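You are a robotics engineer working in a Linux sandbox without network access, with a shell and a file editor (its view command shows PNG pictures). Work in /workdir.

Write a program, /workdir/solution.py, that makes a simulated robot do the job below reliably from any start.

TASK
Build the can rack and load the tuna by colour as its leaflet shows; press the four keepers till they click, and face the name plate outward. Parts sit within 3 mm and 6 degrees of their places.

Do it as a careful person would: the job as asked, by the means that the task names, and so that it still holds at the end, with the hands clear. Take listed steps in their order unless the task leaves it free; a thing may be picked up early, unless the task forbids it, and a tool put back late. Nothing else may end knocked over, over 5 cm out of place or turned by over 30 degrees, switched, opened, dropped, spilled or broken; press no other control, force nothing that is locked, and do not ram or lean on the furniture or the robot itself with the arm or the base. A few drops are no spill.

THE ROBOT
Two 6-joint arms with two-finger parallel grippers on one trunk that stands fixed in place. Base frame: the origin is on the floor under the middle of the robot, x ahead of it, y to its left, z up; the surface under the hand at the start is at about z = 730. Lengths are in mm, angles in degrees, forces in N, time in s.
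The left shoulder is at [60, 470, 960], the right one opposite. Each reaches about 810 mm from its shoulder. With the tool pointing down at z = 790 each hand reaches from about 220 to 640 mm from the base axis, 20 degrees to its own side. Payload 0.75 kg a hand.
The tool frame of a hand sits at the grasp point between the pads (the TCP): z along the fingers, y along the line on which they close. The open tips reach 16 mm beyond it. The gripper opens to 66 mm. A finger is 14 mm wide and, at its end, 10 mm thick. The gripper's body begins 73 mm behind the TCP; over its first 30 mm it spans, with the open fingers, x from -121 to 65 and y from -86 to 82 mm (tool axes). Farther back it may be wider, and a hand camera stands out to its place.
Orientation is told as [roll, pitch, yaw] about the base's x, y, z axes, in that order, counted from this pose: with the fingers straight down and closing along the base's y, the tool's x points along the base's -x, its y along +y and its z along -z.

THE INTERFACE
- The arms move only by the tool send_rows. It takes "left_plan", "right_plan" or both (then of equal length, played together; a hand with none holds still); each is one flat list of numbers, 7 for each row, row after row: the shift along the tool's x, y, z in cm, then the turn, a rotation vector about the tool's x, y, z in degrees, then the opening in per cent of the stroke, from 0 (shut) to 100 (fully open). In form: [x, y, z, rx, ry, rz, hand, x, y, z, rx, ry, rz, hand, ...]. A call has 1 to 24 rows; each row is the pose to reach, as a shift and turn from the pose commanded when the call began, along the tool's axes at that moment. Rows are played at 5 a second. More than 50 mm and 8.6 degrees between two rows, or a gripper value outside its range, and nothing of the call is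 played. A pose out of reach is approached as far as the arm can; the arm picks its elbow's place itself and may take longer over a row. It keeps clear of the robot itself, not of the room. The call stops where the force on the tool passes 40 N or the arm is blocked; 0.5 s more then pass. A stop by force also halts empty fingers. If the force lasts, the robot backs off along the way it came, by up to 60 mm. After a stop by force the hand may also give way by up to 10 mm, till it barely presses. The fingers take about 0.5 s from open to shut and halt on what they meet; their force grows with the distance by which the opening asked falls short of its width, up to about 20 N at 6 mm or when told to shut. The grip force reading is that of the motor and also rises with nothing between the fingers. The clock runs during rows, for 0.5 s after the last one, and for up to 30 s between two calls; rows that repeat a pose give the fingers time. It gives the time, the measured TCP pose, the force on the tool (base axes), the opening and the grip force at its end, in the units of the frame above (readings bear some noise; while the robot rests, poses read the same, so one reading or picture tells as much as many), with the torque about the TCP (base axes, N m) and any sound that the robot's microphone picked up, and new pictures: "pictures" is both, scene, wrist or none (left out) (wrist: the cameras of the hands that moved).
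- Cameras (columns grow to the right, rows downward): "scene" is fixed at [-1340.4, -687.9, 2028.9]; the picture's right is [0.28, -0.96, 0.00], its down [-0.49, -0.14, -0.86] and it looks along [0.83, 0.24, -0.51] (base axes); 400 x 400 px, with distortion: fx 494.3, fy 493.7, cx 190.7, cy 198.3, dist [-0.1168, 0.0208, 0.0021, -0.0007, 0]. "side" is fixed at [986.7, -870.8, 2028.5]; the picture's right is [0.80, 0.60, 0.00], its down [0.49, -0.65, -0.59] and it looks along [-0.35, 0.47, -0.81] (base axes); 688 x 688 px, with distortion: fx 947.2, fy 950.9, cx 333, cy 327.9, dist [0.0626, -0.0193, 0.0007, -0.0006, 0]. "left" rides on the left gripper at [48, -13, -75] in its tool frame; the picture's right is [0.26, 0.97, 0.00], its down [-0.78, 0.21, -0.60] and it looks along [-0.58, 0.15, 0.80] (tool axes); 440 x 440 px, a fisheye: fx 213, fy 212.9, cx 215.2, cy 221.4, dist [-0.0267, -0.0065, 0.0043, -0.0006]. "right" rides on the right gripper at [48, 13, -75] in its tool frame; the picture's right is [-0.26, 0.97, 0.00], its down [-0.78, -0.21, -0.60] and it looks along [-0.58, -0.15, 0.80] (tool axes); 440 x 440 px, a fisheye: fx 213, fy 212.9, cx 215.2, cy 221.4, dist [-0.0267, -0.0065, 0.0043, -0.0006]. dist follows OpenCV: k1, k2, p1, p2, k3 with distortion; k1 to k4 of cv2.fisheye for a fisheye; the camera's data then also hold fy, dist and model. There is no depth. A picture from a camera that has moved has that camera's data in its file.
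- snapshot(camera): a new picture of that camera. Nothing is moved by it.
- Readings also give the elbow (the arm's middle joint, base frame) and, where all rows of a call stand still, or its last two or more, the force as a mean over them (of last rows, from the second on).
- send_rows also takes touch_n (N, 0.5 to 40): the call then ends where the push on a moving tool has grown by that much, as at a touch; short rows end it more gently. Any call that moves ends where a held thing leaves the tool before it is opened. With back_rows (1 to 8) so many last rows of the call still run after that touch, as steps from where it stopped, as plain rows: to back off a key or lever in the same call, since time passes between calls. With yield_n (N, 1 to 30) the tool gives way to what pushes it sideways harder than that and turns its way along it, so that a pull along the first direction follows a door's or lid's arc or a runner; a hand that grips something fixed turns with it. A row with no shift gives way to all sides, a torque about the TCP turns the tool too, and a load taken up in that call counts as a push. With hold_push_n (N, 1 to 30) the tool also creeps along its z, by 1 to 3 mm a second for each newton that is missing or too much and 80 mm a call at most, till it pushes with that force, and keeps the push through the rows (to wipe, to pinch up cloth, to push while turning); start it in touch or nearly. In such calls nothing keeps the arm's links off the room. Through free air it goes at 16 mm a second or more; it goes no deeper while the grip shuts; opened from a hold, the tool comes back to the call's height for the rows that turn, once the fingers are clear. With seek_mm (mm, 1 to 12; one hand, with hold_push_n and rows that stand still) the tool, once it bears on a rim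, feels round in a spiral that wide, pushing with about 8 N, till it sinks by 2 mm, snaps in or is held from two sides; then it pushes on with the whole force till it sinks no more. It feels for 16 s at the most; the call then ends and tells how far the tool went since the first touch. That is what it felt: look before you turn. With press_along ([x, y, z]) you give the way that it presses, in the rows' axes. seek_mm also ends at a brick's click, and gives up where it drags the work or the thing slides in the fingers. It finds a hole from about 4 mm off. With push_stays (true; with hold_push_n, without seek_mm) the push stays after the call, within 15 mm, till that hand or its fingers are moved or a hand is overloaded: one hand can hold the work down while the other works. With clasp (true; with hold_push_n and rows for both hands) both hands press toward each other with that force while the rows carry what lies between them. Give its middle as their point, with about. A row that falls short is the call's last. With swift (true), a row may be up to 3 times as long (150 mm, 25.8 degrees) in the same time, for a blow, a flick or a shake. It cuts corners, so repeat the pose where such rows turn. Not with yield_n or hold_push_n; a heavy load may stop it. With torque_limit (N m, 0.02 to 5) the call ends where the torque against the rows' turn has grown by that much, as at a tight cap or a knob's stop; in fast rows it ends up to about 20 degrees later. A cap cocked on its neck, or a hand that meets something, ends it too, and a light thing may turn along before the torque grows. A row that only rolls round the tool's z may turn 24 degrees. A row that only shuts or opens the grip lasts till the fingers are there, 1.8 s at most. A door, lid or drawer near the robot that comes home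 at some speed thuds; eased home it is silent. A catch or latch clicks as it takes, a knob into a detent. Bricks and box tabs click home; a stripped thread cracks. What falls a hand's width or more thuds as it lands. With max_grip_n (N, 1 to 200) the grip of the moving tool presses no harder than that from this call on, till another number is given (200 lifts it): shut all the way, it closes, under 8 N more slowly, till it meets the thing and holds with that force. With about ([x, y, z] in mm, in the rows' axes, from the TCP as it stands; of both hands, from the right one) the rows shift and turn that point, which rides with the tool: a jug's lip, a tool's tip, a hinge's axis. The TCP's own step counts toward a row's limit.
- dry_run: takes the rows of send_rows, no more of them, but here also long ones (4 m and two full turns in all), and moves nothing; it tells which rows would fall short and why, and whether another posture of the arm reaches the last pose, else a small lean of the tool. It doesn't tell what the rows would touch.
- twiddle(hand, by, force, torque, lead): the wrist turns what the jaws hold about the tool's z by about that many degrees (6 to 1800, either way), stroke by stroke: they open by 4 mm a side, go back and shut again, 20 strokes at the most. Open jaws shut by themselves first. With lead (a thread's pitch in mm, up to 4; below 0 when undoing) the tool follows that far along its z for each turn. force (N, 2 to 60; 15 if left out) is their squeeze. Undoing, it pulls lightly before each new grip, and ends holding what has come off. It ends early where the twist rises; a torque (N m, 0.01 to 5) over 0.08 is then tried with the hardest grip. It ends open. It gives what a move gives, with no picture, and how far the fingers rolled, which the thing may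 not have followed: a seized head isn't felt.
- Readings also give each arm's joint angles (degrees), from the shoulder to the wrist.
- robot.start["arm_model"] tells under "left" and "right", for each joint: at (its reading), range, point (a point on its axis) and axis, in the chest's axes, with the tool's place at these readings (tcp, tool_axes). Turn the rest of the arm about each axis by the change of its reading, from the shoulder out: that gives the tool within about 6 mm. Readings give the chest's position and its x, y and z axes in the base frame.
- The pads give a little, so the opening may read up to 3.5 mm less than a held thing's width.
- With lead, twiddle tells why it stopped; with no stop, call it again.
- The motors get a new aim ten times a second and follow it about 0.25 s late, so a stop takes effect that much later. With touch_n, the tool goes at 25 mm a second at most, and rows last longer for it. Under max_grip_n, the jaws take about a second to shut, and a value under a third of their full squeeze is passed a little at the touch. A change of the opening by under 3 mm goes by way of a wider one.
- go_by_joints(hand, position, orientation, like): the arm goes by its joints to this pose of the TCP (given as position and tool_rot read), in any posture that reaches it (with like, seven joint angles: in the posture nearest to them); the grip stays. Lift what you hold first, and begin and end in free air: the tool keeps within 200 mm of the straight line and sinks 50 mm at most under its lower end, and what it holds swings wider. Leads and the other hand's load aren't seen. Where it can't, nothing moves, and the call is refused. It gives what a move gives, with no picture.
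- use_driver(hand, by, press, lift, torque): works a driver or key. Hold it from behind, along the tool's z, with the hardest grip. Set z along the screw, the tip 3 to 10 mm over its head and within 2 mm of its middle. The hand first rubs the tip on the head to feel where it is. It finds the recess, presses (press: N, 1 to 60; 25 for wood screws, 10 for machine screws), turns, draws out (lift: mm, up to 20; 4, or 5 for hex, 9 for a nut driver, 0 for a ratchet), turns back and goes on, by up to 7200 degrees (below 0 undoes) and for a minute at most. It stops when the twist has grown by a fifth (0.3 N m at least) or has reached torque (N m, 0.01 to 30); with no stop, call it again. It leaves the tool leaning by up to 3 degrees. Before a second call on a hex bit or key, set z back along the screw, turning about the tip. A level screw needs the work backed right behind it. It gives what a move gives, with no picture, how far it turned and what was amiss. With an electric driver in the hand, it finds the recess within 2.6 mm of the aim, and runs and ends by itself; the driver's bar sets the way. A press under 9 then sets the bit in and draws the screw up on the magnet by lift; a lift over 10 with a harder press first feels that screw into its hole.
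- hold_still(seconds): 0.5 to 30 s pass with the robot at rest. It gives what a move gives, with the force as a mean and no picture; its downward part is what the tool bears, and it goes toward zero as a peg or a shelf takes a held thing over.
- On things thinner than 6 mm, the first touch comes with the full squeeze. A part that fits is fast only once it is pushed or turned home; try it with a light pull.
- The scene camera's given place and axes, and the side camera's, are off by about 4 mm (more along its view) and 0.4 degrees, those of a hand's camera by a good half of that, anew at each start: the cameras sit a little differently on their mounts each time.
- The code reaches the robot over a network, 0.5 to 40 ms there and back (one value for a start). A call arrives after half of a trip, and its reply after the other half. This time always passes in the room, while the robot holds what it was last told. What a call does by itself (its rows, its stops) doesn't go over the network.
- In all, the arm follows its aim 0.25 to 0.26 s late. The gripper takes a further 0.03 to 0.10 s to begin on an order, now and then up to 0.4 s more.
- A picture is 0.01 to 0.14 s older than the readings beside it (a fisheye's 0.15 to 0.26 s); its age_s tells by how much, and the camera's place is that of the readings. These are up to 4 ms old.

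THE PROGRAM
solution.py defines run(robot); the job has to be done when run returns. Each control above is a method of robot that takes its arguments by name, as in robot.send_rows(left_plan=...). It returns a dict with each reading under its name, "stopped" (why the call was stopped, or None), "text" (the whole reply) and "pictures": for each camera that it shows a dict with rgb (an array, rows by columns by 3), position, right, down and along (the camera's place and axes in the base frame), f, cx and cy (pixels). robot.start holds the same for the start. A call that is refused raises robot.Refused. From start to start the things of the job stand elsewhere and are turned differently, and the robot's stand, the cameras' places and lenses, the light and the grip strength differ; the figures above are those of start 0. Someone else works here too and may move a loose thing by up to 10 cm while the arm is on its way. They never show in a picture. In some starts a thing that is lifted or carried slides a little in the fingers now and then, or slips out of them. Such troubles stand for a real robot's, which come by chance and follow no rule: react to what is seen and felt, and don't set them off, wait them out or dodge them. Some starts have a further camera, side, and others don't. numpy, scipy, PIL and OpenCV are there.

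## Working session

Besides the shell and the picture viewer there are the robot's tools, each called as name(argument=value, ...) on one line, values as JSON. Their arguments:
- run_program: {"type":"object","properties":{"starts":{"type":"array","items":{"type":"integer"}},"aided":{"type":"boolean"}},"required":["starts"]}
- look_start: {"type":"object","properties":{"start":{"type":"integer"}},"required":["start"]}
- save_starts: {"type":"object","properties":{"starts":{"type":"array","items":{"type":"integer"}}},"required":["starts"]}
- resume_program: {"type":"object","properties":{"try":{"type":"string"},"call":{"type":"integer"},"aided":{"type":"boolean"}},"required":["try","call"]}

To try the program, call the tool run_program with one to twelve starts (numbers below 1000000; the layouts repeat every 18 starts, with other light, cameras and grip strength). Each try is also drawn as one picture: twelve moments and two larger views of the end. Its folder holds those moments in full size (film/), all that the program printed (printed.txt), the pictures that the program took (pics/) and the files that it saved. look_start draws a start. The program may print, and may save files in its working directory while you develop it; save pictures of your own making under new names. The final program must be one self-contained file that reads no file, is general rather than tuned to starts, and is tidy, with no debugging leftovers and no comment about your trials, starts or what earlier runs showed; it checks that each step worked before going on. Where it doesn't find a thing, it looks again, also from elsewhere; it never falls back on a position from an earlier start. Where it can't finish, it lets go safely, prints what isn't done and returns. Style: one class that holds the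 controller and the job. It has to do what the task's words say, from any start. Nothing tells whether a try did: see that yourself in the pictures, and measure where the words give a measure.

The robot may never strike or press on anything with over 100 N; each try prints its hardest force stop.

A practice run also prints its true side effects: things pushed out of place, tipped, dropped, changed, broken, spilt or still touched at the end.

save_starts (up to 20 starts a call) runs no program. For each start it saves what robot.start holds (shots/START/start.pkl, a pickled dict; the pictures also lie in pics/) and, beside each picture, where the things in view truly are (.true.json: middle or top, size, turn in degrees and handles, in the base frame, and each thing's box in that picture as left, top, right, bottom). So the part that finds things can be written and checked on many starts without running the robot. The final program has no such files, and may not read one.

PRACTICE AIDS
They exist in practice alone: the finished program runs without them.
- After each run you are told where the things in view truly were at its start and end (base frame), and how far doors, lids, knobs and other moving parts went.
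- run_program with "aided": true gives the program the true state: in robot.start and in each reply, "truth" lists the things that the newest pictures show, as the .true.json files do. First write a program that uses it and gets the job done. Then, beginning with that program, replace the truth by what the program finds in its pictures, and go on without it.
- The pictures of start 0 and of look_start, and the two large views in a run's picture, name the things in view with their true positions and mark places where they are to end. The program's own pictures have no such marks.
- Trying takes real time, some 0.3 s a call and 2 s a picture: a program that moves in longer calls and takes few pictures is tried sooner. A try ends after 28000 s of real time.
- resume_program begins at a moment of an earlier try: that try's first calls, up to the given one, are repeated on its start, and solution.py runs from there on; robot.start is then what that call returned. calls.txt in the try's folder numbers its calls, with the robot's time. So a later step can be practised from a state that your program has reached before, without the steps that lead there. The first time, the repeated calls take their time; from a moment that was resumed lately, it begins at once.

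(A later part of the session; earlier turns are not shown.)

```bash
cd /workdir && cat src/j1_belief.py src/j2_drive.py
```

```text
# ---------------------------------------------------------------- the job

JOINT_ERROR = (0.7, 0.7, 0.9, 2.0, 1.5, 1.3)  # one sigma of what the joints' readings hide
WOBBLE = np.repeat([0.7, 0.18], 3)  # of what is left at the tool, which changes with the posture
FIT_ERROR = np.repeat([0.2, 0.15], 3)
PASS = 3.5  # the least that it costs to pass a part from hand to hand
SLACKS = ((0.4, 0.6), (3, 6), (7, 20))
TOUR = [((-110, 0), 35, 0), ((-60, -280), 10, 0), ((-120, -430), 15, 0), ((100, -420), 15, 0), ((100, -210), 15, 0),
        ((100, 270), 15, 0), ((-80, 280), 10, 0)]  # spots of the mat, with the tilt and heading of the look
ROUND = [((x, y), tilt, heading) for tilt, heading in ((25, -40), (10, 0), (30, 40)) for y in (0, -240, -460, 240, 440) for x in (-100, 100)]


class Job:
    """Keeps one Kalman filter of the arms' hidden errors and the parts' poses, drives the arms, builds the rack.

    Arms and parts are bodies: each has a pose `local` to its `parent` and a `slot` in the covariance.
    """

    def __init__(self, robot):
        self.robot = robot
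        self.random = np.random.default_rng(0)
        self.cov = np.zeros((0, 0))
        self.kinds = {kind.name: kind for kind in (plinth_kind(), side_kind(), rod_kind(), can_kind(), keeper_kind(), plate_kind())}
        self.parts = []
        self.fixtures = [Record(shape=furniture(), parent=None, local=np.eye(4))]
        self.plinth = self.mat = None
        self.unexplored = np.zeros((0, 4))  # balls beside the mat, in its frame, where no picture has shown free space
        self.places = leaflet()
        self.clicks = 0
        self.arms = [self.take_arm(name) for name in ('left', 'right')]

    # ------------------------------------------------------------ what is believed

    def allot(self, sigma):
        n = len(self.cov)
        self.cov = np.pad(self.cov, (0, 6))
        self.cov[n:, n:] = np.diag(np.square(sigma))
        return slice(n, n + 6)

    def take_arm(self, name):
        start = self.robot.start
        arm = new_arm(start, name)
        vars(arm).update(slot=self.allot(WOBBLE), joint_slot=self.allot(JOINT_ERROR), local=np.eye(4), offsets=np.zeros(6),
                         q=angles(arm, tool_pose(start, name)), way=np.zeros(6), trim=np.zeros(6), aim=None, in_step=False, readings=start[name + '_joint angles'],
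                         side=1 if name == 'left' else -1, grip=OPEN, width=start[name + '_width'], load=None,
                         mount=stated_mount(start, name), balance=np.ones(3, np.float32))
        self.calibrate(arm, start['pictures'][name])
        return arm

    def calibrate(self, arm, picture):
        """Correct the camera's place on the hand by where it sees the open fingers."""
        at = inv(arm.mount)
        root = spread(np.eye(4), (2.5, 2.5, 3.5), 0.2, at[:3, 3])
        fit = fit_shape(new_view(picture), finger_outline(arm.width, arm.side), at, root @ root.T)
        arm.calibrated = fit.share > 0.75
        if arm.calibrated:
            arm.mount = inv(fit.at)

    def hand_at(self, arm, q):
        """Where the tool truly is when the joints read q."""
        return chain(arm, q + arm.offsets)[0] @ arm.local

    def joints(self, arm, tool):
        return angles(arm, tool @ inv(arm.local)) - arm.offsets

    def where(self, body):
        if body is None:
            return np.eye(4)
        return self.hand_at(body, body.q) if body in self.arms else self.where(body.parent) @ body.local

    def sway(self, body, point):
        """The step of the body at this point for each unit of the filter's state."""
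        if body is None:
            return np.zeros((6, len(self.cov)))
        at = self.where(body)
        steps = self.sway(None if body in self.arms else body.parent, point)
        steps[:, body.slot] = spread(at, 1, 1, point)
        if body in self.arms:
            steps[:, body.joint_slot] = spread(pose(at[:3, 3]), 1, 1, point) @ jacobian(body, body.q + body.offsets)
        return steps

    def believe(self, part, parent, at, shift, angle, frame=None):
        """Begin anew with a part: it is at `at`, give or take so much along and about the frame's axes."""
        local = inv(self.where(parent)) @ at
        part.parent, part.local = parent, pose(local[:3, 3], turn(turn_vector(local)))
        self.cov[part.slot] = self.cov[:, part.slot] = 0
        self.loosen(part, shift, angle, frame)

    def loosen(self, part, shift, angle, frame=None):
        root = spread(np.eye(4) if frame is None else inv(self.where(part)) @ frame, shift, angle, np.zeros(3))
        self.cov[part.slot, part.slot] += root @ root.T

    def add_part(self, kind, at, shift, angle):
        part = Record(slot=self.allot(np.zeros(6)), kind=kind, shape=kind.shape, colour=None, place=None, share=0.0, misses=0, failures=0, tried=[], inspected=False, lost=False, handled=False, home=None)
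        self.believe(part, None, at, shift, angle, pose(at[:3, 3]))
        self.parts.append(part)
        return part

    def things(self, *skipped):
        """Shape and pose of all that is known to stand or lie about."""
        return [(body.shape, self.where(body)) for body in self.fixtures + self.parts if body not in skipped and body.parent not in self.arms]

    def picture(self, arm):
        reply = self.robot.snapshot(camera=arm.name)
        self.listen(reply)
        view = new_view(reply['pictures'][arm.name])
        hide_fingers(view, arm.mount, arm.width)
        if self.mat:
            spots = apply(inv(self.camera(arm)) @ self.where(self.mat), self.mat.kind.spots)
            rows, cols = cells(view, project(view, spots))
            rgb = view.rgb[rows, cols][view.free[rows, cols] & ~hidden(spots, self.screens(arm, self.mat))] + 1
            if len(rgb) > 40:
                greener = rgb[np.argsort(rgb[:, 1] / rgb[:, 0])][int(0.5 * len(rgb)):int(0.85 * len(rgb))]
                arm.balance = MAT_RGB / np.median(greener, axis=0)
        view.arm, view.rgb = arm, view.rgb * arm.balance
        if self.mat:
            self.unexplored = self.unexplored[~bare(view, apply(inv(self.camera(arm)), self.clutter()[:-1, :3]))]
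        return view

    def clutter(self):
        """Balls where other people's things may stand."""
        return np.vstack([moved(self.where(self.mat), self.unexplored), np.zeros(4)])

    def camera(self, arm):
        return self.where(arm) @ arm.mount

    def screens(self, arm, part):
        """What may hide the part from this arm's camera, in the camera's frame."""
        other, back = self.other(arm), inv(self.camera(arm))
        things = self.things(part) + [(hand_shape(round(other.width)), self.where(other))]
        things += [(hand.load.shape, self.where(hand.load)) for hand in self.arms if hand.load not in (None, part)]
        return [(shape, back @ at) for shape, at in things]

    def other(self, arm):
        return self.arms[arm is self.arms[0]]

    def match(self, view, part):
        """Fit the part where it is expected."""
        camera, at = self.camera(view.arm), self.where(part)
        slope = np.kron(np.eye(2), camera[:3, :3].T) @ (self.sway(part, at[:3, 3]) - self.sway(view.arm, at[:3, 3]))
        expected, at = slope @ self.cov @ slope.T + np.diag(FIT_ERROR ** 2), inv(camera) @ at
        fit = fit_shape(view, part.shape, at, expected, self.screens(view.arm, part))
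        vars(fit).update(step=gap(fit.at, at), slope=slope, expected=expected, state=self.cov)
        if part.kind.grasps and np.linalg.norm(fit.step[:3]) > 15 and self.taken(part.kind, camera @ fit.at, part):
            fit.merit = 0.0
        return fit

    def observe(self, view, part, slacks=((0, 0),)):
        """Find the part and learn from that. None: it is out of view; False: it isn't there.

        While its fit is poor, each of the slacks (mm, degrees) is tried by which it may have slid, in the fingers or where it lies.
        """
        before, fits = self.cov, []
        for shift, angle in slacks:
            self.cov = before.copy()
            if part.parent in self.arms:
                grip = self.where(part.parent) @ pose(PAD)
                self.loosen(part, np.multiply(shift, (1, 0.2, 1)), np.multiply(angle, (0.2, 1, 0.2)), grip)
            else:
                self.loosen(part, np.multiply(shift, (1, 1, 0.5)), np.multiply(angle, (0.3, 0.3, 0.4)), pose(self.where(part)[:3, 3]))
            fits.append(self.match(view, part))
            fits[-1].merit -= 0.07 * (len(fits) - 1) + (fits[-1].seen < part.kind.least)
            if fits[0].seen < part.kind.least or fits[-1].merit > part.kind.sure + 0.1:
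                break
        fit = max(fits, key=lambda fit: fit.merit)
        if fit.merit < part.kind.match:
            self.cov = fits[0].state
            return None if fits[0].seen < part.kind.least else False
        gain = fit.state @ fit.slope.T @ np.linalg.inv(fit.expected)
        step, cov = gain @ fit.step, fit.state - gain @ (fit.expected - fit.cov) @ gain.T
        self.cov, part.share = (cov + cov.T) / 2, fit.share
        for body in self.arms + self.parts:
            body.local = body.local @ pose(step[body.slot][:3], turn(step[body.slot][3:]))
        for arm in self.arms:
            arm.offsets = arm.offsets + step[arm.joint_slot]
        return True

    # ------------------------------------------------------------ driving the arms

    def listen(self, reply):
        """Count the clicks; after a pop, any of the keepers may have come loose."""
        for line in reply['text'].splitlines():
            if line.startswith('heard'):
                self.clicks += 'snap' in line or 'click' in line
                for place in self.places if 'pop' in line else ():
                    place.unlatched = place.name == 'keeper'

    def read(self, reply):
        """Take in a call's readings; a hand that has moved has a new wobble. False if a part was dropped."""
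        self.listen(reply)
        for arm in self.arms:
            q = angles(arm, tool_pose(reply, arm.name))
            moved_by = np.abs(q - arm.q).max()
            if moved_by > 0.3:
                kept = 0.9 * np.exp(-moved_by / 40)
                arm.local = nudged(np.eye(4), kept * gap(arm.local, np.eye(4)))
                self.cov[arm.slot] *= kept
                self.cov[:, arm.slot] *= kept
                self.cov[arm.slot, arm.slot] += np.diag(WOBBLE ** 2) * (1 - kept ** 2)
            arm.q, arm.width, arm.readings = q, reply[arm.name + '_width'], reply[arm.name + '_joint angles']
        emptied = [arm for arm in self.arms if arm.load and arm.grip == 0 and arm.width < 0.4 * arm.load.width]
        for arm in emptied:
            self.lose(arm)
        return not emptied

    def aim_for(self, arm, q, push):
        """What to command so that the joints read q while the tool pushes with this force."""
        sag, play = lag(arm, q)
        tool = chain(arm, q)[0]
        if arm.load:
            sag = sag + give(arm, q, -arm.load.kind.weight * Z, apply(tool @ arm.load.local, arm.load.kind.centre))
        return chain(arm, q - sag + arm.way * play + arm.trim + give(arm, q, push, apply(tool, PAD)))[0]

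    def synchronise(self, arm):
        """Rows count from the pose last commanded, which is unknown at the start and after a stop."""
        arm.way = np.zeros(6)
        aim = self.aim_for(arm, arm.q, 0 * Z)
        told = Rotation.from_matrix(aim[:3, :3] @ DOWN).as_euler('xyz', degrees=True)
        with contextlib.suppress(self.robot.Refused):
            reply = self.robot.go_by_joints(hand=arm.name, position=aim[:3, 3].tolist(), orientation=told.tolist(),
                                            like=list(arm.readings))
            arm.in_step = not reply['stopped']
            self.read(reply)
        arm.aim = aim if arm.in_step else chain(arm, arm.q)[0]

    def play(self, arm, aims):
        """Send tool poses as rows, long steps in parts. False if a call was stopped, fell short or dropped a part."""
        aims = [aim for a, b in zip([arm.aim, *aims], aims) for aim in between(a, b, 48, 8.3)]
        for first in range(0, len(aims), 24):
            batch = aims[first:first + 24]
            steps, arm.aim = [inv(arm.aim) @ aim for aim in batch], batch[-1]
            rows = [float(x) for step in steps for x in (*step[:3, 3] / 10, *turn_vector(step), 100 * arm.grip / OPEN)]
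            reply = self.robot.send_rows(**{arm.name + '_plan': rows})
            halted = reply['stopped'] or 'out of reach' in reply['text']
            arm.in_step = arm.in_step and not halted
            if not self.read(reply) or halted:
                return False
        return True

    def drive(self, arm, path, pushes=None):
        """Go through these readings of the joints, allowing for sag and friction. Free moves trim that allowance."""
        if not arm.in_step:
            self.synchronise(arm)
        if not all(usable(q) for q in path) or np.abs(np.diff([arm.q, *path], axis=0)).max() > 40:
            return False
        before = now = arm.q
        aims = []
        for q, push in zip(path, np.zeros((len(path), 3)) if pushes is None else pushes):
            moving = np.abs(q - now) > 0.04
            arm.way, now = np.where(moving, np.sign(q - now), arm.way), np.where(moving, q, now)
            aims.append(self.aim_for(arm, q, push))
        if not self.play(arm, aims + aims[-1:]):
            return False
        if pushes is not None:
            return True
        if np.abs(path[-1] - arm.q).max() > 4:
            arm.in_step = False
            return False
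        followed = (arm.q - before) * arm.way > 0.1
        arm.trim += followed * np.clip(path[-1] - arm.q, -0.5, 0.5) * (0.15, 0.25, 0.25, 0.1, 0.1, 0.1)
        return True

    def glide(self, arm, tool, speed=12.0):
        """Take the tool to this pose on a straight line, by `speed` mm a row."""
        return self.drive(arm, [self.joints(arm, stop) for stop in between(self.where(arm), tool, speed, speed / 3)])

    def set_grip(self, arm, width):
        arm.grip = min(width, OPEN)
        if not arm.in_step:
            self.synchronise(arm)
        self.play(arm, [arm.aim] * 2)

    def balls(self, arm, q, width):
        """Balls that fill the hand and the forearm."""
        tool, origins, _ = chain(arm, q + arm.offsets)
        forearm = np.column_stack([origins[2] + np.outer(np.arange(6) / 5, origins[4] - origins[2]), np.full(6, 42)])
        return np.vstack([moved(tool @ arm.local, hand_balls(round(width))), forearm])

    def laden_balls(self, arm, q):
        balls = self.balls(arm, q, arm.width)
        return np.vstack([balls, moved(self.hand_at(arm, q) @ arm.load.local, arm.load.kind.balls)]) if arm.load else balls

    def route(self, arm, goal):
        """Corners of a free way through joint space, or None. It keeps high above the mat if it can."""
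        things, other = self.things(), np.vstack([self.laden_balls(self.other(arm), self.other(arm).q), self.clutter()])
        up = np.array([0, -1, 0.3, 0, 0, 0])

        def spaces(q):
            balls = self.laden_balls(arm, q)
            return np.array([room(balls, things), 0.6 * apart(balls, other), min(balls[:, 2] - balls[:, 3]) - TABLE - 75])

        def free(corners, heeded):
            if any(strain(q, 3.0) == np.inf for q in corners[1:-1]):
                return False
            path = paced(arm, corners, 18)
            gone = 14.0 * np.arange(len(path))[:, None]
            needed = np.minimum(22, np.minimum(ends[0] + 0.15 * gone, ends[1] + 0.15 * gone[::-1]) - 3)
            return all((spaces(path[k]) > needed[k])[:heeded].all() for k in self.random.permutation(len(path)))

        def retreats(q):
            stops = [self.joints(arm, self.hand_at(arm, q) @ pose(-back * Z)) for back in (50, 100)]
            return [[]] + [[stop] for stop in stops + [q + by * up for by in (6, 12, 20, 32)] if np.abs(stop - q).max() < 45]

        ends = spaces(arm.q), spaces(goal)
        vias = [a + b for a, b in itertools.product(retreats(arm.q), retreats(goal))]
        vias += [[(arm.q + goal) / 2 + by * up] for by in (6, 12, 20, 32)]
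        vias.sort(key=lambda via: len(paced(arm, [arm.q, *via, goal], 31)))
        vias += [[q + 15 * up + self.random.normal(size=6) * (12, 10, 15, 15, 15, 15) for q in (arm.q, goal)] for _ in range(60)]
        ways = [[arm.q, *via, goal] for via in vias]
        return next((way for heeded, count in ((3, 40), (2, None)) for way in ways[:count] if free(way, heeded)), None)

    def travel(self, arm, tool, park_other=True):
        """Take the tool to this pose through free air."""
        goal, other = self.joints(arm, tool), self.other(arm)
        if not usable(goal):
            return False
        if park_other and apart(self.laden_balls(arm, goal), self.laden_balls(other, other.q)) < 90:
            self.park(other)
        corners = self.route(arm, goal)
        if corners is None and park_other and self.park(other):
            corners = self.route(arm, goal)
        return corners is not None and self.drive(arm, paced(arm, corners, 31))

    def park(self, arm):
        tool = pose((400, 400 * arm.side, 1010), DOWN)
        return np.abs(self.joints(arm, tool) - arm.q).max() < 5 or self.travel(arm, tool, False)

    def settle(self, arm, tool, within, there=False):
        """Go to the pose, unless nearly `there`, and again while the fingertips rest farther than this from it."""
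        for attempt in range(3):
            if (attempt or there) and np.linalg.norm(apply(self.where(arm), PAD) - apply(tool, PAD)) < within:
                break
            if not self.glide(arm, tool):
                return False
        return True
```

```bash
cd /workdir && cat src/c_view.py
```

```text
# ---------------------------------------------------------------- finding shapes in a picture

BINS = 12
HUES = {'red': (355, 0.38), 'yellow': (54, 0.38), 'green': (122, 0.2), 'blue': (218, 0.22)}  # with the least saturation
SHADED = {'dark': 0.4}  # what an edge counts for where a shadow beside the thing is darker still
MAT_RGB = np.float32([115, 120, 88])  # pictures are balanced to this


def new_view(picture):
    """One picture of a hand's fisheye camera. Poses that go with it are in the camera's frame."""
    rgb = picture['rgb'].astype(np.float32)
    focal, centre = np.array([picture['f'], picture['fy']]), np.array([picture['cx'], picture['cy']])
    rows, cols = np.indices(rgb.shape[:2])
    free = np.hypot(cols - centre[0], rows - centre[1]) < focal[0]
    free[[0, 1, 2, -3, -2, -1]] = free[:, [0, 1, 2, -3, -2, -1]] = False
    return Record(rgb=rgb, focal=focal, centre=centre, dist=picture['dist'], free=free, kept={})


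def lens(view, angle):
    square, (k1, k2, k3, k4) = angle * angle, view.dist
    return 1 + square * (k1 + square * (k2 + square * (k3 + square * k4)))


def project(view, points):
    r = np.hypot(points[..., 0], points[..., 1]) + 1e-9
    angle = np.minimum(np.arctan2(r, points[..., 2]), 1.6)
    return view.centre + view.focal * points[..., :2] * (angle * lens(view, angle) / r)[..., None]


def rays(view, pixels):
    xy = (np.asarray(pixels, float) - view.centre) / view.focal
    angle = r = np.linalg.norm(xy, axis=-1, keepdims=True) + 1e-9
    for _ in range(6):
        angle = r / lens(view, angle)
    return np.concatenate([np.sin(angle) * xy / r, np.cos(angle)], axis=-1)


def sample(image, pixels):
    p = pixels.astype(np.float32)
    return cv2.remap(image, p[..., 0], p[..., 1], cv2.INTER_LINEAR, borderMode=cv2.BORDER_REPLICATE)


def cells(view, pixels):
    """The rows and columns nearest to the pixels."""
    return tuple(np.clip((pixels[..., 1 - k] + 0.5).astype(int), 0, view.free.shape[k] - 1) for k in (0, 1))


def channel(view, look):
    """Per pixel: the channel's gradient (x, y), the gradient that counts as a clear edge, and its value."""
    if look not in view.kept:
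        rgb = cv2.GaussianBlur(view.rgb, (0, 0), 0.6)
        top, low = rgb.max(axis=2), rgb.min(axis=2)
        value = {'red': rgb[..., 0], 'white': rgb[..., 2], 'black': -top, 'dark': -top - 260 * (top - low) / (top + 40),
                 'colour': top - low, 'green': rgb @ np.float32([-1, 1.5, -0.5])}[look]
        gx, gy = (cv2.Scharr(value, cv2.CV_32F, *d) / 32 for d in ((1, 0), (0, 1)))
        clear = 1.0 + 0.03 * cv2.GaussianBlur(top if look in ('colour', 'green') else np.abs(value), (0, 0), 2)
        view.kept[look] = np.dstack([gx, gy, clear, value])
    return view.kept[look]


def painted(view, look, pixels):
    """Which of the pixels have a colour that a thing of this look may have."""
    rgb = view.rgb[cells(view, pixels)] / MAT_RGB[1]
    level, chroma = rgb.max(axis=-1), np.ptp(rgb, axis=-1)
    pale, grey = chroma < 0.25 * level + 0.017, chroma < 0.15 * level + 0.035
    return {'white': pale & (level > 0.93), 'dark': grey & (level < 1.08), 'black': level < 0.83}.get(look, ~pale)


def bare(view, points):
    """Which of the points show against the mat or the pale table, so that nothing stands there."""
    red, green, _ = cv2.split(cv2.GaussianBlur(view.rgb, (0, 0), 1.0))
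    ground = view.free & (green > 0.85 * red) & (green > 0.45 * MAT_RGB[1])
    return cv2.erode(ground.astype(np.uint8), np.ones((5, 5)))[cells(view, project(view, points))] > 0


def label_colour(view, kind, at, others):
    """The colour of the kind's label where it faces the camera, if that is one it may show to that side."""
    points, normals = apply(at, kind.label[:, 0]), kind.label[:, 1] @ at[:3, :3].T
    rows, cols = cells(view, project(view, points))
    shown = ((normals * unit(points)).sum(axis=1) < -0.2) & view.free[rows, cols] & ~hidden(points, others)
    if shown.sum() < 12:
        return None
    hue, tint, level = cv2.cvtColor(view.rgb[None, rows[shown], cols[shown]], cv2.COLOR_RGB2HSV)[0].T
    votes = {name: np.mean((np.abs(wrap(hue - middle)) < 20) & (tint > least)) for name, (middle, least) in HUES.items()}
    votes['navy'] = np.mean(level < 0.55 * MAT_RGB[1]) - 0.3
    votes['white'] = np.mean((tint < 0.2) & (level > 0.72 * MAT_RGB[1])) - 0.5
    name = max(kind.colours, key=votes.get)
    return name if votes[name] > 0.3 and kind.colours[name] @ inv(at)[:3, 3] >= 0 else None


def edge_maps(view, look, blur):
    """For each gradient direction, how near (0 to 1) a clear edge of that direction is."""
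    if (look, blur) not in view.kept:
        gx, gy, clear, _ = cv2.split(channel(view, look))
        size = np.hypot(gx, gy) + 1e-6
        strength = size ** 2 / (size ** 2 + (1.5 * clear) ** 2) * view.free
        disc = cv2.getStructuringElement(cv2.MORPH_ELLIPSE, (2 * (blur // 2) + 1,) * 2)
        maps = []
        for angle in np.arange(BINS) * 2 * np.pi / BINS:
            along = (gx * math.cos(angle) + gy * math.sin(angle)) / size
            match = np.clip((along - 0.85) / 0.11, 0, 1) * strength
            maps.append(cv2.GaussianBlur(cv2.dilate(match, disc), (0, 0), 0.6 * blur))
        view.kept[look, blur] = np.array(maps)
    return view.kept[look, blur]


def visible(view, shape, at, others):
    """Point, span and bright side (zero if unknown) of the shape's edges that are in view."""
    eye = inv(at)[:3, 3]
    point, span, face, other, bright = edges_from(shape, eye).transpose(1, 0, 2)
    to_eye = unit(eye - point)
    a, b = (face * to_eye).sum(axis=1), (other * to_eye).sum(axis=1)
    outline = (a * b < 0) & ~bright.any(axis=1)
    bright = np.where(outline[:, None], -(face + other), bright)
    keep = np.where((face == other).all(axis=1), a > 0.25, np.maximum(a, b) > 0.03)
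    keep &= bright.any(axis=1) | (np.minimum(a, b) > 0.15)
    points = apply(at, point)
    keep &= view.free[cells(view, project(view, points))]
    keep[keep] = ~hidden(points[keep], [(shape, at), *others])
    outline &= keep
    beyond, look = apply(at, point[outline] - bright[outline]), shape.look.replace('black', 'dark')
    alike = [thing for thing in others if thing[0].look.replace('black', 'dark') == look]
    plain = ~hidden(2 * beyond, [(shape, at), *alike])
    if look == 'white':
        plain &= hidden(900 * unit(beyond), [thing for thing in others if thing[0].look in ('green', 'red', 'dark')])
    bright[outline] *= plain[:, None]
    return np.stack([point, span, bright], 1)[keep]


def linearise(view, rows, at):
    """Pixels, normals (to the bright side), weights and pixel shifts per step of the pose."""
    point, span, bright = (rows @ at[:3, :3].T).transpose(1, 0, 2)
    pixel = project(view, point + at[:3, 3])
    slope = np.stack([project(view, point + at[:3, 3] + 0.01 * d) - pixel for d in (X, Y, Z)], 2) * 100
    along = np.einsum('nij,nj->ni', slope, span)
    normal = unit(along[:, ::-1] * (1, -1))
    normal[np.einsum('ni,nij,nj->n', normal, slope, bright) < 0] *= -1
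    weight = np.minimum(np.linalg.norm(along, axis=1) / 4, 1.5)
    return pixel, normal, weight, np.concatenate([slope, np.radians(np.cross(point[:, None], slope))], 2)


def offsets(view, look, pixel, normal, signed, reach):
    """How far along each normal the best edge lies, and how clear it is (0 to 1)."""
    steps = np.arange(-reach - 0.5, reach + 0.6, 0.5)
    line = pixel[:, None] + steps[:, None] * normal[:, None]
    side = normal[:, None, ::-1] * (1, -1)
    field = sum(sample(channel(view, look), line + k * side) for k in (-1, 0, 1)) / 3
    rise = (field[..., :2] * normal[:, None]).sum(axis=2)
    straight = np.abs(rise) > 0.8 * np.linalg.norm(field[..., :2], axis=2)
    rise = np.maximum(rise, -rise * np.where(signed[:, None], SHADED.get(look, 0), 1))
    power = rise / field[..., 2] * straight * view.free[cells(view, line)]
    peak = (rise[:, 1:-1] >= rise[:, :-2]) & (rise[:, 1:-1] > rise[:, 2:])
    merit = peak * np.sqrt(power[:, 1:-1]) * np.exp(-(steps[1:-1] / reach) ** 2)
    k, n = merit.argmax(axis=1) + 1, np.arange(len(pixel))
    before, top, after = rise[n, k - 1], rise[n, k], rise[n, k + 1]
    fine = np.clip(0.5 * (before - after) / np.minimum(before - 2 * top + after, -1e-6), -0.5, 0.5)
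    return steps[k] + 0.5 * fine, np.clip(power[n, k] - 0.3, 0, 1) * (merit.max(axis=1) > 0)


def likely_poses(view, look, rows, at, root):
    """The best poses within the one-sigma steps `root` around `at`, by coarse-to-fine sampling of edge maps."""
    random = np.random.default_rng(0)
    pixel, normal, weight, jac = linearise(view, rows, at)
    pick = random.choice(len(rows), 128, p=weight / weight.sum())
    pixel, normal, jac, signed = pixel[pick], normal[pick], jac[pick] @ root, rows[pick, 2].any(axis=1)
    power, basis = np.linalg.eigh(np.einsum('nij,nik->jk', jac, jac) / len(pick))
    size, jac = np.sqrt(np.maximum(power, 1e-9)), jac @ basis
    if size[-1] < 0.8:
        return [at]
    bins = np.round(np.arctan2(normal[:, 1], normal[:, 0]) * BINS / (2 * np.pi)).astype(int) % BINS
    best, width = np.zeros((1, 6)), np.full(6, 1.3)
    for blur in [b for b in (8, 4) if size[-1] > 1.2 * b] + [2, 2]:
        count = 3000 if len(best) == 1 else 1200
        tried = best[np.arange(count) % len(best)] + random.normal(size=(count, 6)) * width
        tried[:len(best)] = best
        r, c = cells(view, pixel + (tried @ jac.reshape(-1, 6).T).reshape(count, -1, 2))
        maps = edge_maps(view, look, blur)
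        hit = maps[bins, r, c]
        hit[:, ~signed] = 0.5 * np.maximum(hit[:, ~signed], maps[bins[~signed] - BINS // 2, r[:, ~signed], c[:, ~signed]])
        ranked = tried[np.argsort(0.006 * (tried ** 2).sum(axis=1) - hit.mean(axis=1))[:400]]
        best = ranked[distinct(ranked * size, blur, 8)]
        width = np.minimum(0.6, 0.5 * blur / size)
    return [at] + [nudged(at, root @ basis @ step) for step in best[:3]]


def distinct(ranked, apart, count):
    """The indices of the first rows that lie so far apart from each other."""
    left, chosen = np.ones(len(ranked), bool), []
    while left.any() and len(chosen) < count:
        chosen.append(left.argmax())
        left &= np.linalg.norm(ranked - ranked[chosen[-1]], axis=1) > apart
    return chosen


def refine(view, shape, at, prior, stiff, others):
    """The nearest fit: its pose, the `share` of the `seen` edge length (pixels) that matches, its covariance."""
    for number, reach in enumerate((4.0, 3.0, 2.0, 2.0)):
        if number % 2 == 0:
            rows = visible(view, shape, at, others)
            if len(rows) < 8:
                return Record(at=at, share=0.0, seen=0.0, merit=0.0)
        signed = rows[:, 2].any(axis=1)
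        pixel, normal, weight, jac = linearise(view, rows, at)
        miss, clear = offsets(view, shape.look, pixel, normal, signed, reach)
        jac = np.einsum('ni,nij->nj', normal, jac)
        weight = weight * np.where(signed, 1, 0.3)
        step, pull = np.zeros(6), stiff @ gap(prior, at)
        for scale in (reach, 0.5 * reach, 0.3 * reach, 0.3 * reach):
            w = weight * clear / (1 + ((miss - jac @ step) / scale) ** 2) ** 2
            info = jac.T @ (w[:, None] * jac) + stiff
            step = np.linalg.solve(info, jac.T @ (w * miss) + pull)
        at = nudged(at, step)
    matched, off = weight * clear * np.exp(-(miss - jac @ step) ** 4), gap(prior, at)
    share, longest = matched.sum() / weight.sum(), np.ptp(shape.corners, axis=0).argmax()
    along = (rows[:, 0, longest] - shape.middle[longest]) / np.ptp(shape.corners[:, longest])
    fifths = np.clip(5 * along + 2.5, 0, 4).astype(int)
    found, shown = (np.bincount(fifths, amounts, 5) for amounts in (matched, weight))
    inside = painted(view, shape.look, pixel + (3 if shape.look == 'dark' else 1.5) * normal)
    return Record(at=at, share=share, seen=4 * weight.sum(), cov=np.linalg.inv(info), merit=share - 0.003 * off @ stiff @ off,
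                  weakest=((found + 0.2) / (shown + 0.2)).min(), whole=found.min() > 0.6,
                  paint=(weight * signed) @ inside / (weight @ signed + 1e-6))


def fit_shape(view, shape, at, cov, others=()):
    """Fit the shape, which is expected at `at` with this covariance, behind the `others`."""
    rows = visible(view, shape, at, others)
    starts = likely_poses(view, shape.look, rows, at, np.linalg.cholesky(cov)) if len(rows) >= 8 else [at]
    return max((refine(view, shape, start, at, np.linalg.inv(cov), others) for start in starts),
               key=lambda fit: fit.merit)


def in_view(view, shape, at, others):
    """The share of the shape's corners that nothing hides."""
    corners = apply(at, shape.corners)
    return np.mean(view.free[cells(view, project(view, corners))] & ~hidden(corners, others))


def masked(view, things):
    """The view without the pixels that show one of the things."""
    rows, cols = (np.arange(2, size, 4) for size in view.free.shape)
    covered = hidden(800 * rays(view, np.dstack(np.meshgrid(cols, rows)).reshape(-1, 2)), things)
    covered = cv2.resize(covered.reshape(len(rows), -1).astype(np.uint8), view.free.shape[::-1])
    return Record(**{**vars(view), 'free': view.free & (covered == 0), 'kept': {}})


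def sweep(view, shape, rest, camera, floor, count, tumbled):
    """Rough poses, best first, in which the shape may rest like this anywhere in the view; if tumbled, aslant on other things.

    Edge pixels are paired with level edges of the shape at random, and the best pairings are improved.
    A guess is a row of x and y (where it shows against the ground), yaw, two tilts and a lift.
    `floor` gives the height of the ground at places, and nan where no part is looked for.
    """
    random, (eye, top) = np.random.default_rng(0), np.split(camera[:3, 3], [2])
    _, _, clear, value = cv2.split(channel(view, shape.look))
    value = cv2.GaussianBlur(value, (0, 0), 1.2)
    slope = np.dstack([cv2.Scharr(value, cv2.CV_32F, *d) / 32 for d in ((1, 0), (0, 1))])
    strong = view.free & (np.linalg.norm(slope, axis=2) > clear)
    pixels, normals = np.argwhere(strong)[:, ::-1], unit(slope[strong])
    sights = rays(view, np.stack([pixels, pixels + normals[:, ::-1] * (1, -1)], 1)) @ camera[:3, :3].T
    sights = sights[painted(view, shape.look, pixels + 1.5 * normals) & (sights[:, 0, 2] < -0.7)]
    sights = sights[..., :2] / -sights[..., 2:]
    sights = sights[np.isfinite(floor(eye + sights[:, 0] * (top - TABLE - 30)))] @ (1, 1j)
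    if len(sights) == 0:
        return []

    def laid(guesses):
        ats, ground = turns(guesses[:, 2:3] * Z) @ turns(guesses[:, 3:] * (1, 1, 0)), floor(guesses)
        ats[:, 2, 3] = ground + np.abs(guesses[:, 5])
        ats[:, :2, 3] = eye + (guesses[:, :2] - eye) * ((top - ats[:, 2, 3]) / (top - ground))[:, None]
        return ats

    edges, inward = resting_edges(shape, rest, random)
    number = 40000 if tumbled else 5000
    chosen, sights = random.choice(np.flatnonzero(inward), number), sights[random.integers(len(sights), size=number)]
    tilt = tumbled * random.normal(size=(number, 3)) * (13, 13, 0)
    lift = tumbled * random.exponential(20, number) - np.minimum(0, turns(tilt)[:, 2, :3] @ apply(rest, shape.corners).T).min(axis=1)
    point = np.einsum('nij,nj->ni', turns(tilt)[:, :3, :3], edges[chosen, 0])
    heading, depth = np.exp(1j * np.angle((sights[:, 1] - sights[:, 0]) * -1j / inward[chosen])), top - TABLE - 8
    place = (sights[:, 0] * (depth - lift - point[:, 2]) - (point @ (1, 1j, 0)) * heading) * depth / (depth - lift)
    tried = np.column_stack([eye + np.c_[place.real, place.imag], np.angle(heading, deg=True), tilt[:, :2], lift])
    image, swing = np.dstack([value, 5 * clear, view.free.astype(np.float32)]), 150 / shape.radius
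    steps = np.array([2, 2, swing, *(tumbled * np.array([3, 3, 5]))])
    for width, keep in [(2.0, 150), (1.2, 100)] * tumbled + [(2.0, 60), (1.2, 40), (0.6, 25), (0.0, count)]:
        score = np.concatenate([contrast(view, shape.look, image, edges[:96], camera, laid(tried[k:k + 5000])) for k in range(0, len(tried), 5000)])
        order = np.argsort(-score)[:1500]
        order = order[distinct(tried[order] * (1, 1, 0.3 / swing, 0.3, 0.3, 0.3), 8 if width else 14, keep)]
        best = tried[order]
        tried = np.vstack([best, np.repeat(best, 30, axis=0) + random.normal(size=(30 * len(best), 6)) * width * steps])
    return list(laid(best)[score[order] > 0.3] @ rest)


def resting_edges(shape, rest, random):
    """The edges, shuffled, that show from above; and for the level ones, the way to their bright side as x + iy."""
    edges = shape.edges[random.permutation(len(shape.edges))] @ rest[:3, :3].T
    edges[:, 0] += rest[:3, 3]
    eyes = 300 * np.array([Z + 0.5 * aside for aside in (X, Y, -X, -Y)])
    covered = np.all([hidden(edges[:, :4].sum(axis=1) - edges[:, 1] - eye, [(shape, shifted(rest, -eye))]) for eye in eyes], axis=0)
    edges = edges[~covered & (edges[:, 2:4, 2].max(axis=1) > -0.3)]
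    for top in (2, 3) if shape.look == 'white' else ():
        lit = (edges[:, top, 2] > 0.9) & (edges[:, 5 - top, 2] < 0.5)
        edges[lit, 2:] = np.stack([edges[lit, top], edges[lit, 5 - top], -edges[lit, 5 - top]], 1)
    _, span, face, other, bright = edges.transpose(1, 0, 2)
    inward = np.where(bright.any(axis=1)[:, None], bright - bright[:, 2:] * face, -face - other) @ (1, 1j, 0)
    return edges, inward * (np.abs(unit(span)[:, 2]) < 0.3) * (np.abs(inward) > 0.3)


def contrast(view, look, image, edges, camera, ats):
    """For each of the poses: how much brighter the picture is inside the edges than outside."""
    point, _, face, other, bright = edges.transpose(1, 0, 2)
    eye = np.einsum('nji,nj->ni', ats[:, :3, :3], camera[:3, 3] - np.nan_to_num(ats[:, :3, 3]))
    a, b = (eye @ normal.T - (point * normal).sum(axis=1) for normal in (face, other))
    marked = bright.any(axis=1)
    facing = np.where(marked, a > 0, a * b < 0)
    inward = unit(np.where(marked[:, None], bright, -(face + other)))
    to_camera = (ats[:, :3, :3].transpose(0, 2, 1) @ camera[:3, :3]).astype(np.float32)
    inner, outer = (sample(image, project(view, (point + k * inward - eye[:, None]).astype(np.float32) @ to_camera))
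                    for k in (1.6, -3.5))
    counted = facing * inner[..., 2] * outer[..., 2]
    rise = np.tanh((inner[..., 0] - outer[..., 0]) / inner[..., 1])
    score = (counted * (np.maximum(rise, -SHADED[look] * rise) if look in SHADED else rise)).sum(axis=1)
    return np.isfinite(ats[:, 2, 3]) * score / (np.maximum(counted.sum(axis=1), 0.6 * facing.sum(axis=1)) + 2)
```

```bash
cd /workdir && cat dev/state.py dev/u8.py dev/u14.py dev/vo.py dev/t.py dev/build.py; ls runs/017_start166 runs/017_start166/p | head -30
```

```text
exec(open('/workdir/dev/tools.py').read()); exec(open('/workdir/dev/cand.py').read())
def getstate(run,n,fresh=True):
    run=glob.glob('/workdir/runs/'+run+'*')[0]; job=Job.__new__(Job); vars(job).update(pickle.load(open(run+'/state%02d.pkl'%n,'rb'))[0]); job.robot=None
    if fresh:
        job.kinds={k.name:k for k in (plinth_kind(),side_kind(),rod_kind(),can_kind(),keeper_kind(),plate_kind())}
        for p in job.parts: p.kind=job.kinds.get(p.kind.name,p.kind)
    return job
def name(p): return '%s%d'%(p.kind.name,p.slot.start//6)
def step(s): return '%s%s%s c%.1f p%s sk%.0f'%(s.arm.name[0].upper(),apply(s.grasp.tool,PAD).round().astype(int),s.grasp.tool[:3,2].round(1),s.cost,str(getattr(s,'play',''))+(' sp%.1f'%s.space if hasattr(s,'space') else ''),np.linalg.norm(turn_vector(inv(s.symmetry@s.grasp.tool)@s.tool)) if hasattr(s,'symmetry') else 0)
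def getview(run,job,n):
    run=glob.glob('/workdir/runs/'+run+'*')[0]
    if run not in _OBS: _OBS[run]=pickle.load(open(run+'/obs.pkl','rb'))
    d=_OBS[run][1][n]; files=sorted(f for f in glob.glob(run+'/p/*.png') if not os.path.basename(f).startswith('000'))
    for a,b in zip(job.arms,pickle.loads(d.job).arms): vars(a).update(vars(b))
    rgb=cv2.imread(files[n-1])[...,::-1].astype(np.float32)*d.balance
    return Record(rgb=rgb.astype(np.float32),focal=d.focal,centre=d.centre,dist=d.dist,free=np.unpackbits(d.free)[:440*440].reshape(440,440)>0,kept={},arm=job.arms[d.name=='right'])
_OBS={}
exec(open('/workdir/dev/state.py').read())
for a in sys.argv[1:]:
    r,n=a.split(':'); n=int(n); job=getstate('01'+r[0]+'_start'+r[1:],n); place=job.places[n]; t=time.time()
    pl=job.plan(job.loose(place),place); print(a,'%.0fs'%(time.time()-t),pl and [step(s) for s in pl],pl and (pl[-1].drop,job.joints(pl[-1].arm,job.goal(place)@pl[-1].tool).round(1)),flush=True)
exec(open('/workdir/dev/state.py').read())
job=getstate(sys.argv[1],10); K=job.kinds['plate']
if job.lacking(['plate']):
    p=job.add_part(K,job.where(job.plinth)@pose((179.5,-30,-16),yaw=175),1,1); p.colour='navy'; p.share=.8; job.fixtures.append(Record(shape=K.stand,parent=p,local=np.eye(4)))
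for place in job.places[10:]:
    t=time.time(); pl=job.plan(job.loose(place),place)
    print(place.number,'%.0fs'%(time.time()-t),pl and [step(s) for s in pl],pl and (int(pl[-1].drop),job.joints(pl[-1].arm,job.goal(place)@pl[-1].tool).round(1)),flush=True)
    part=pl[0].part if pl else job.loose(place)[0]; job.leave_stand(part); job.believe(part,job.plinth,job.goal(place),1,1); part.place,place.part=place,part
# python dev/vo.py RUN pic[:tag] ... : draws the recorded fits (expected magenta, fitted red) into v/a.png
exec(open('/workdir/dev/tools.py').read())
def getobs(name):
    run=glob.glob('/workdir/runs/'+name+'*')[0]; OBS,V=pickle.load(open(run+'/obs.pkl','rb'))
    files=sorted(f for f in glob.glob(run+'/p/*.png') if not os.path.basename(f).startswith('000'))
    def view(n):
        d=V[n]; rgb=cv2.imread(files[n-1])[...,::-1].astype(np.float32)*d.balance
        return Record(rgb=rgb.astype(np.float32),focal=d.focal,centre=d.centre,dist=d.dist,free=np.unpackbits(d.free)[:440*440].reshape(440,440)>0,kept={},camera=d.camera,parts=d.parts)
    return OBS,view
if __name__=='__main__' and sys.argv[0].endswith('vo.py'):
    OBS,view=getobs(sys.argv[1]); ims=[]; sc=float(os.environ.get('S',1.5))
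    for a in sys.argv[2:]:
        n,_,t=a.partition(':'); v=view(int(n)); v.rgb=v.rgb.clip(0,255); os_=[o for o in OBS if o.pic==int(n) and o.tag.startswith(t)]
        for o in os_: print(n,o.tag,'share %.2f seen %.0f merit %.2f'%(o.fit.share,o.fit.seen,o.fit.merit),gap(o.fit.at,o.at).round(1),'sig',np.sqrt(np.diag(o.cov)).round(1))
        im=draw(v,[(os_[0].shape,os_[-1].fit.at),(os_[0].shape,os_[0].at)][:int(os.environ.get('K',2))] if os_ and t else [],sc,others=os_[0].others if os_ else (),mask=False)
        cv2.putText(im,a,(5,18),0,.6,(255,255,255),2); ims.append(im)
    w=int(os.environ.get('W',2)); w=min(w,len(ims)); ims+=[ims[0]*0]*(-len(ims)%w)
    cv2.imwrite('/workdir/v/a.png',np.vstack([np.hstack(ims[k:k+w]) for k in range(0,len(ims),w)]))


# ---- dev tail
import pickle, time, traceback, os
ONLY = None
STATE = None
DROP = {}
CAP = 800
#CONFIG
T0 = time.time()
class Tap:
    def __init__(s, robot):
        s.r, s.start, s.Refused, s.rec, s.t, s.truth, s.pics = robot, robot.start, robot.Refused, [], 0, {}, 0
    def __getattr__(s, name):
        def call(**k):
            if len(s.rec) > CAP: raise RuntimeError('cap')
            reply = getattr(s.r, name)(**k)
            s.rec.append((name, k, {a: ({c: {e: f for e, f in d.items() if e != 'rgb'} for c, d in b.items()} if a == 'pictures' and b else b) for a, b in reply.items()}))
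            s.t = reply.get('time', s.t); s.last = reply if 'time' in reply else getattr(s, 'last', None)
            if name == 'snapshot': s.pics += 1; s.truth = reply.get('truth') or []
            extra = [l for l in reply.get('text', '').split('\n') if any(w in l.lower() for w in ('sound', 'click', 'thud', 'heard', 'short', 'reach'))]
            if reply.get('stopped') or extra: log('!! %s %s %s' % (name, reply.get('stopped'), extra))
            return reply
        return call
LOG = Record(f=None, depth=0, job=None, hook=None)
def log(text):
    r = LOG.job.robot
    LOG.f.write('%3d p%-3d %4.0fs %s%s\n' % (len(r.rec), r.pics, r.t, ' ' * LOG.depth, text)); LOG.f.flush()
def v(a, n=1): return '(' + ' '.join('%.*f' % (n, x) for x in np.ravel(a)) + ')'
def tag(x):
    if isinstance(x, Record):
        if hasattr(x, 'grasp'): return '%s[%s]%s c%.1f play%s' % (x.arm.name[0].upper(), v(apply(x.grasp.tool, PAD), 0), v(x.grasp.tool[:3, 2]), x.cost, getattr(x, 'play', ''))
        if hasattr(x, 'kind'): return '%s%d' % (x.kind.name, x.slot.start // 6)
        if hasattr(x, 'shoulder'): return x.name[0].upper()
        if hasattr(x, 'number'): return '#%d%s' % (x.number, x.name)
        if hasattr(x, 'rgb'): return 'view'
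        return getattr(x, 'name', 'rec')
    if isinstance(x, list): return '[' + ', '.join(map(tag, x[:4])) + ']' if x and not isinstance(x[0], (np.ndarray, tuple)) else '[%d]' % len(x)
    if isinstance(x, np.ndarray): return v(x[:3, 3] if x.shape == (4, 4) else x, 0)
    if isinstance(x, float): return '%.1f' % x
    return '' if callable(x) else str(x)
WORDS = {'side': 'stepped side', 'rod': 'collared rod', 'can': 'tuna', 'plate': 'name plate', 'plinth': 'plinth'}
def state(job, part):
    at = job.where(part); out = 'share %.2f' % part.share
    if part.parent in job.arms: out += ' held ' + v(gap(inv(part.local), part.grip0)) if hasattr(part, 'grip0') else ''
    place = getattr(job, 'current', None)
    if place is not None and job.plinth:
        rel = inv(job.goal(place)) @ at
        if np.linalg.norm(rel[:3, 3]) < 60: out += ' vs place ' + ''.join(map(v, misfit(part.kind, rel)))
    truth = job.robot.truth or []; mid = apply(at, part.shape.middle)
    same = [t for t in truth if WORDS.get(part.kind.name, '?') in t['name'] and 'centre' in t]; pl = [t for t in truth if 'plinth' in t['name']]
    if same:
        t = min(same, key=lambda t: np.linalg.norm(mid - t['centre'])); err = mid - t['centre']
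        if pl: err = err - (apply(job.where(job.plinth), (0, 0, -10)) - pl[0]['centre'])
        out += ' err%s %s tilt %s' % ('P' if pl else '', v(err), t.get('tilt'))
    return out
def wrap_method(name, after=None, before=False):
    f = getattr(Job, name)
    def g(self, *a, **k):
        if before: log('%s %s' % (name, ' '.join(map(tag, a)))); LOG.depth += 1
        t0 = time.process_time(); out = f(self, *a, **k)
        if before: LOG.depth -= 1
        text = after(self, out, *a) if after else ''
        if text is not None: log('%s%s -> %s %s%s' % (name, '' if before else ' ' + ' '.join(map(tag, a[:2])), tag(out), text, ' [%.0fs cpu]' % (time.process_time() - t0) if time.process_time() - t0 > 8 else ''))
        if LOG.hook: LOG.hook(self, name, out, a)
        return out
    setattr(Job, name, g)
def after_grab(job, out, part, step):
    if out: part.grip0 = inv(part.local)
    return 'width %.1f' % step.arm.width
def force(job, arm): return 'F' + v(job.robot.last[arm.name + '_wrist_force'], 0)
_fill = Job.fill
def fill(job, place):
    if ONLY is not None and place.number not in ONLY: return True
    job.current = place
    if not place.part:
        pickle.dump(({k: x for k, x in vars(job).items() if k != 'robot'}, len(job.robot.rec)), open('state%02d.pkl' % place.number, 'wb'))
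    return _fill(job, place)
Job.fill = fill
for n in ('fill', 'put', 'hand_over', 'pick', 'inspect', 'look_over', 'press', 'set_down', 'review', 'find_plinth', 'finish'):
    if hasattr(Job, n): wrap_method(n, lambda *a: None, True)
wrap_method('grab', after_grab)
wrap_method('plan'); wrap_method('lose'); wrap_method('forget')
wrap_method('discover', lambda j, o, *a: ' '.join('%s%s%.2f' % (p.colour or '', v(j.where(p)[:3, 3], 0), p.share) for p in o) if o else None)
wrap_method('check', lambda j, o, arm, part, *a: state(j, part) + ''.join(' MISS' + tag(m) for m in a if m.misses))
wrap_method('seat', lambda j, o, arm, tools, *a: 'left ' + v(apply(j.where(arm), PAD) - apply(tools[-1], PAD)) + force(j, arm) + ' push %.0f' % a[0])
wrap_method('judge', lambda j, o, arm, part, place: 'OK' if place.part else 'REJECTED')
for n in ('travel', 'glide'): wrap_method(n, lambda j, o, *a: None if o else '')
wrap_method('synchronise', lambda j, o, arm: None if arm.in_step else 'NOT IN STEP')
OBS, VIEWS, CUR = [], {}, Record(part=None)
_fit, _match, _picture = fit_shape, Job.match, Job.picture
def fit_shape(view, shape, at, cov, others=()):
    f = _fit(view, shape, at, cov, others)
    if CUR.part: OBS.append(Record(pic=LOG.job.robot.pics, call=len(LOG.job.robot.rec), tag=tag(CUR.part), shape=shape, at=at, cov=cov, others=[(s, a.astype(np.float32)) for s, a in others], fit=Record(**vars(f))))
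    return f
def match(s, view, part):
    CUR.part = part; o = _match(s, view, part); CUR.part = None; return o
def picture(s, arm):
    v = _picture(s, arm)
    VIEWS[s.robot.pics] = Record(focal=v.focal, centre=v.centre, dist=v.dist, free=np.packbits(v.free), balance=arm.balance, camera=s.camera(arm), name=arm.name, parts=[(tag(p), p.shape, s.where(p)) for p in s.parts],
        job=pickle.dumps(Record(arms=[Record(q=a.q, local=a.local, offsets=a.offsets, mount=a.mount, width=a.width) for a in s.arms])))
    return v
Job.match, Job.picture = match, picture
_put = Job.put
def put(s, part, place, step):
    by = DROP.pop(place.number, None)
    if by is not None:
        arm = part.parent; s.travel(arm, shifted(s.where(arm), np.array(by, float))); log('TEST DROP'); s.set_grip(arm, OPEN); s.set_grip(arm, 0)
        return False
    return _put(s, part, place, step)
Job.put = put
def run(robot):
    LOG.f = open('log.txt', 'w'); tap = Tap(robot)
    if STATE:
        job = Job.__new__(Job); vars(job).update(pickle.load(open(STATE, 'rb'))[0]); job.robot = tap
    else: job = Job(tap)
    LOG.job = job
    try:
        if STATE: job.survey = lambda: True
        job.work(); job.finish()
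    except Exception:
        log(traceback.format_exc())
    finally:
        pickle.dump((robot.start, tap.rec), open('rec.pkl', 'wb')); pickle.dump((OBS, VIEWS), open('obs.pkl', 'wb'))
        if job.plinth: pickle.dump([(tag(p), p.colour, p.place and p.place.number, job.where(p)) for p in job.parts], open('end.pkl', 'wb'))
    print('done', sum(p.part is not None for p in job.places), len(tap.rec), 'cpu %.0f wall %.0f' % (time.process_time(), time.time() - T0))
import sys,glob
text=''.join(open(p).read() for p in sorted(glob.glob('/workdir/src/*.py')))
if len(sys.argv)>1: text+=open('/workdir/dev/t.py').read().replace('#CONFIG',sys.argv[1])
open('/workdir/solution.py','w').write(text); compile(text,'solution.py','exec')
runs/017_start166:
calls.txt
end.pkl
film
film.png
log.txt
obs.pkl
p
pics
printed.txt
rec.pkl
solution.py
state00.pkl
state01.pkl

runs/017_start166/p:
000_left.json
000_left.png
000_right.json
000_right.png
000_scene.json
000_scene.png
000_side.json
000_side.png
007_right.json
007_right.png
010_right.json
010_right.png
013_right.json
013_right.png
```

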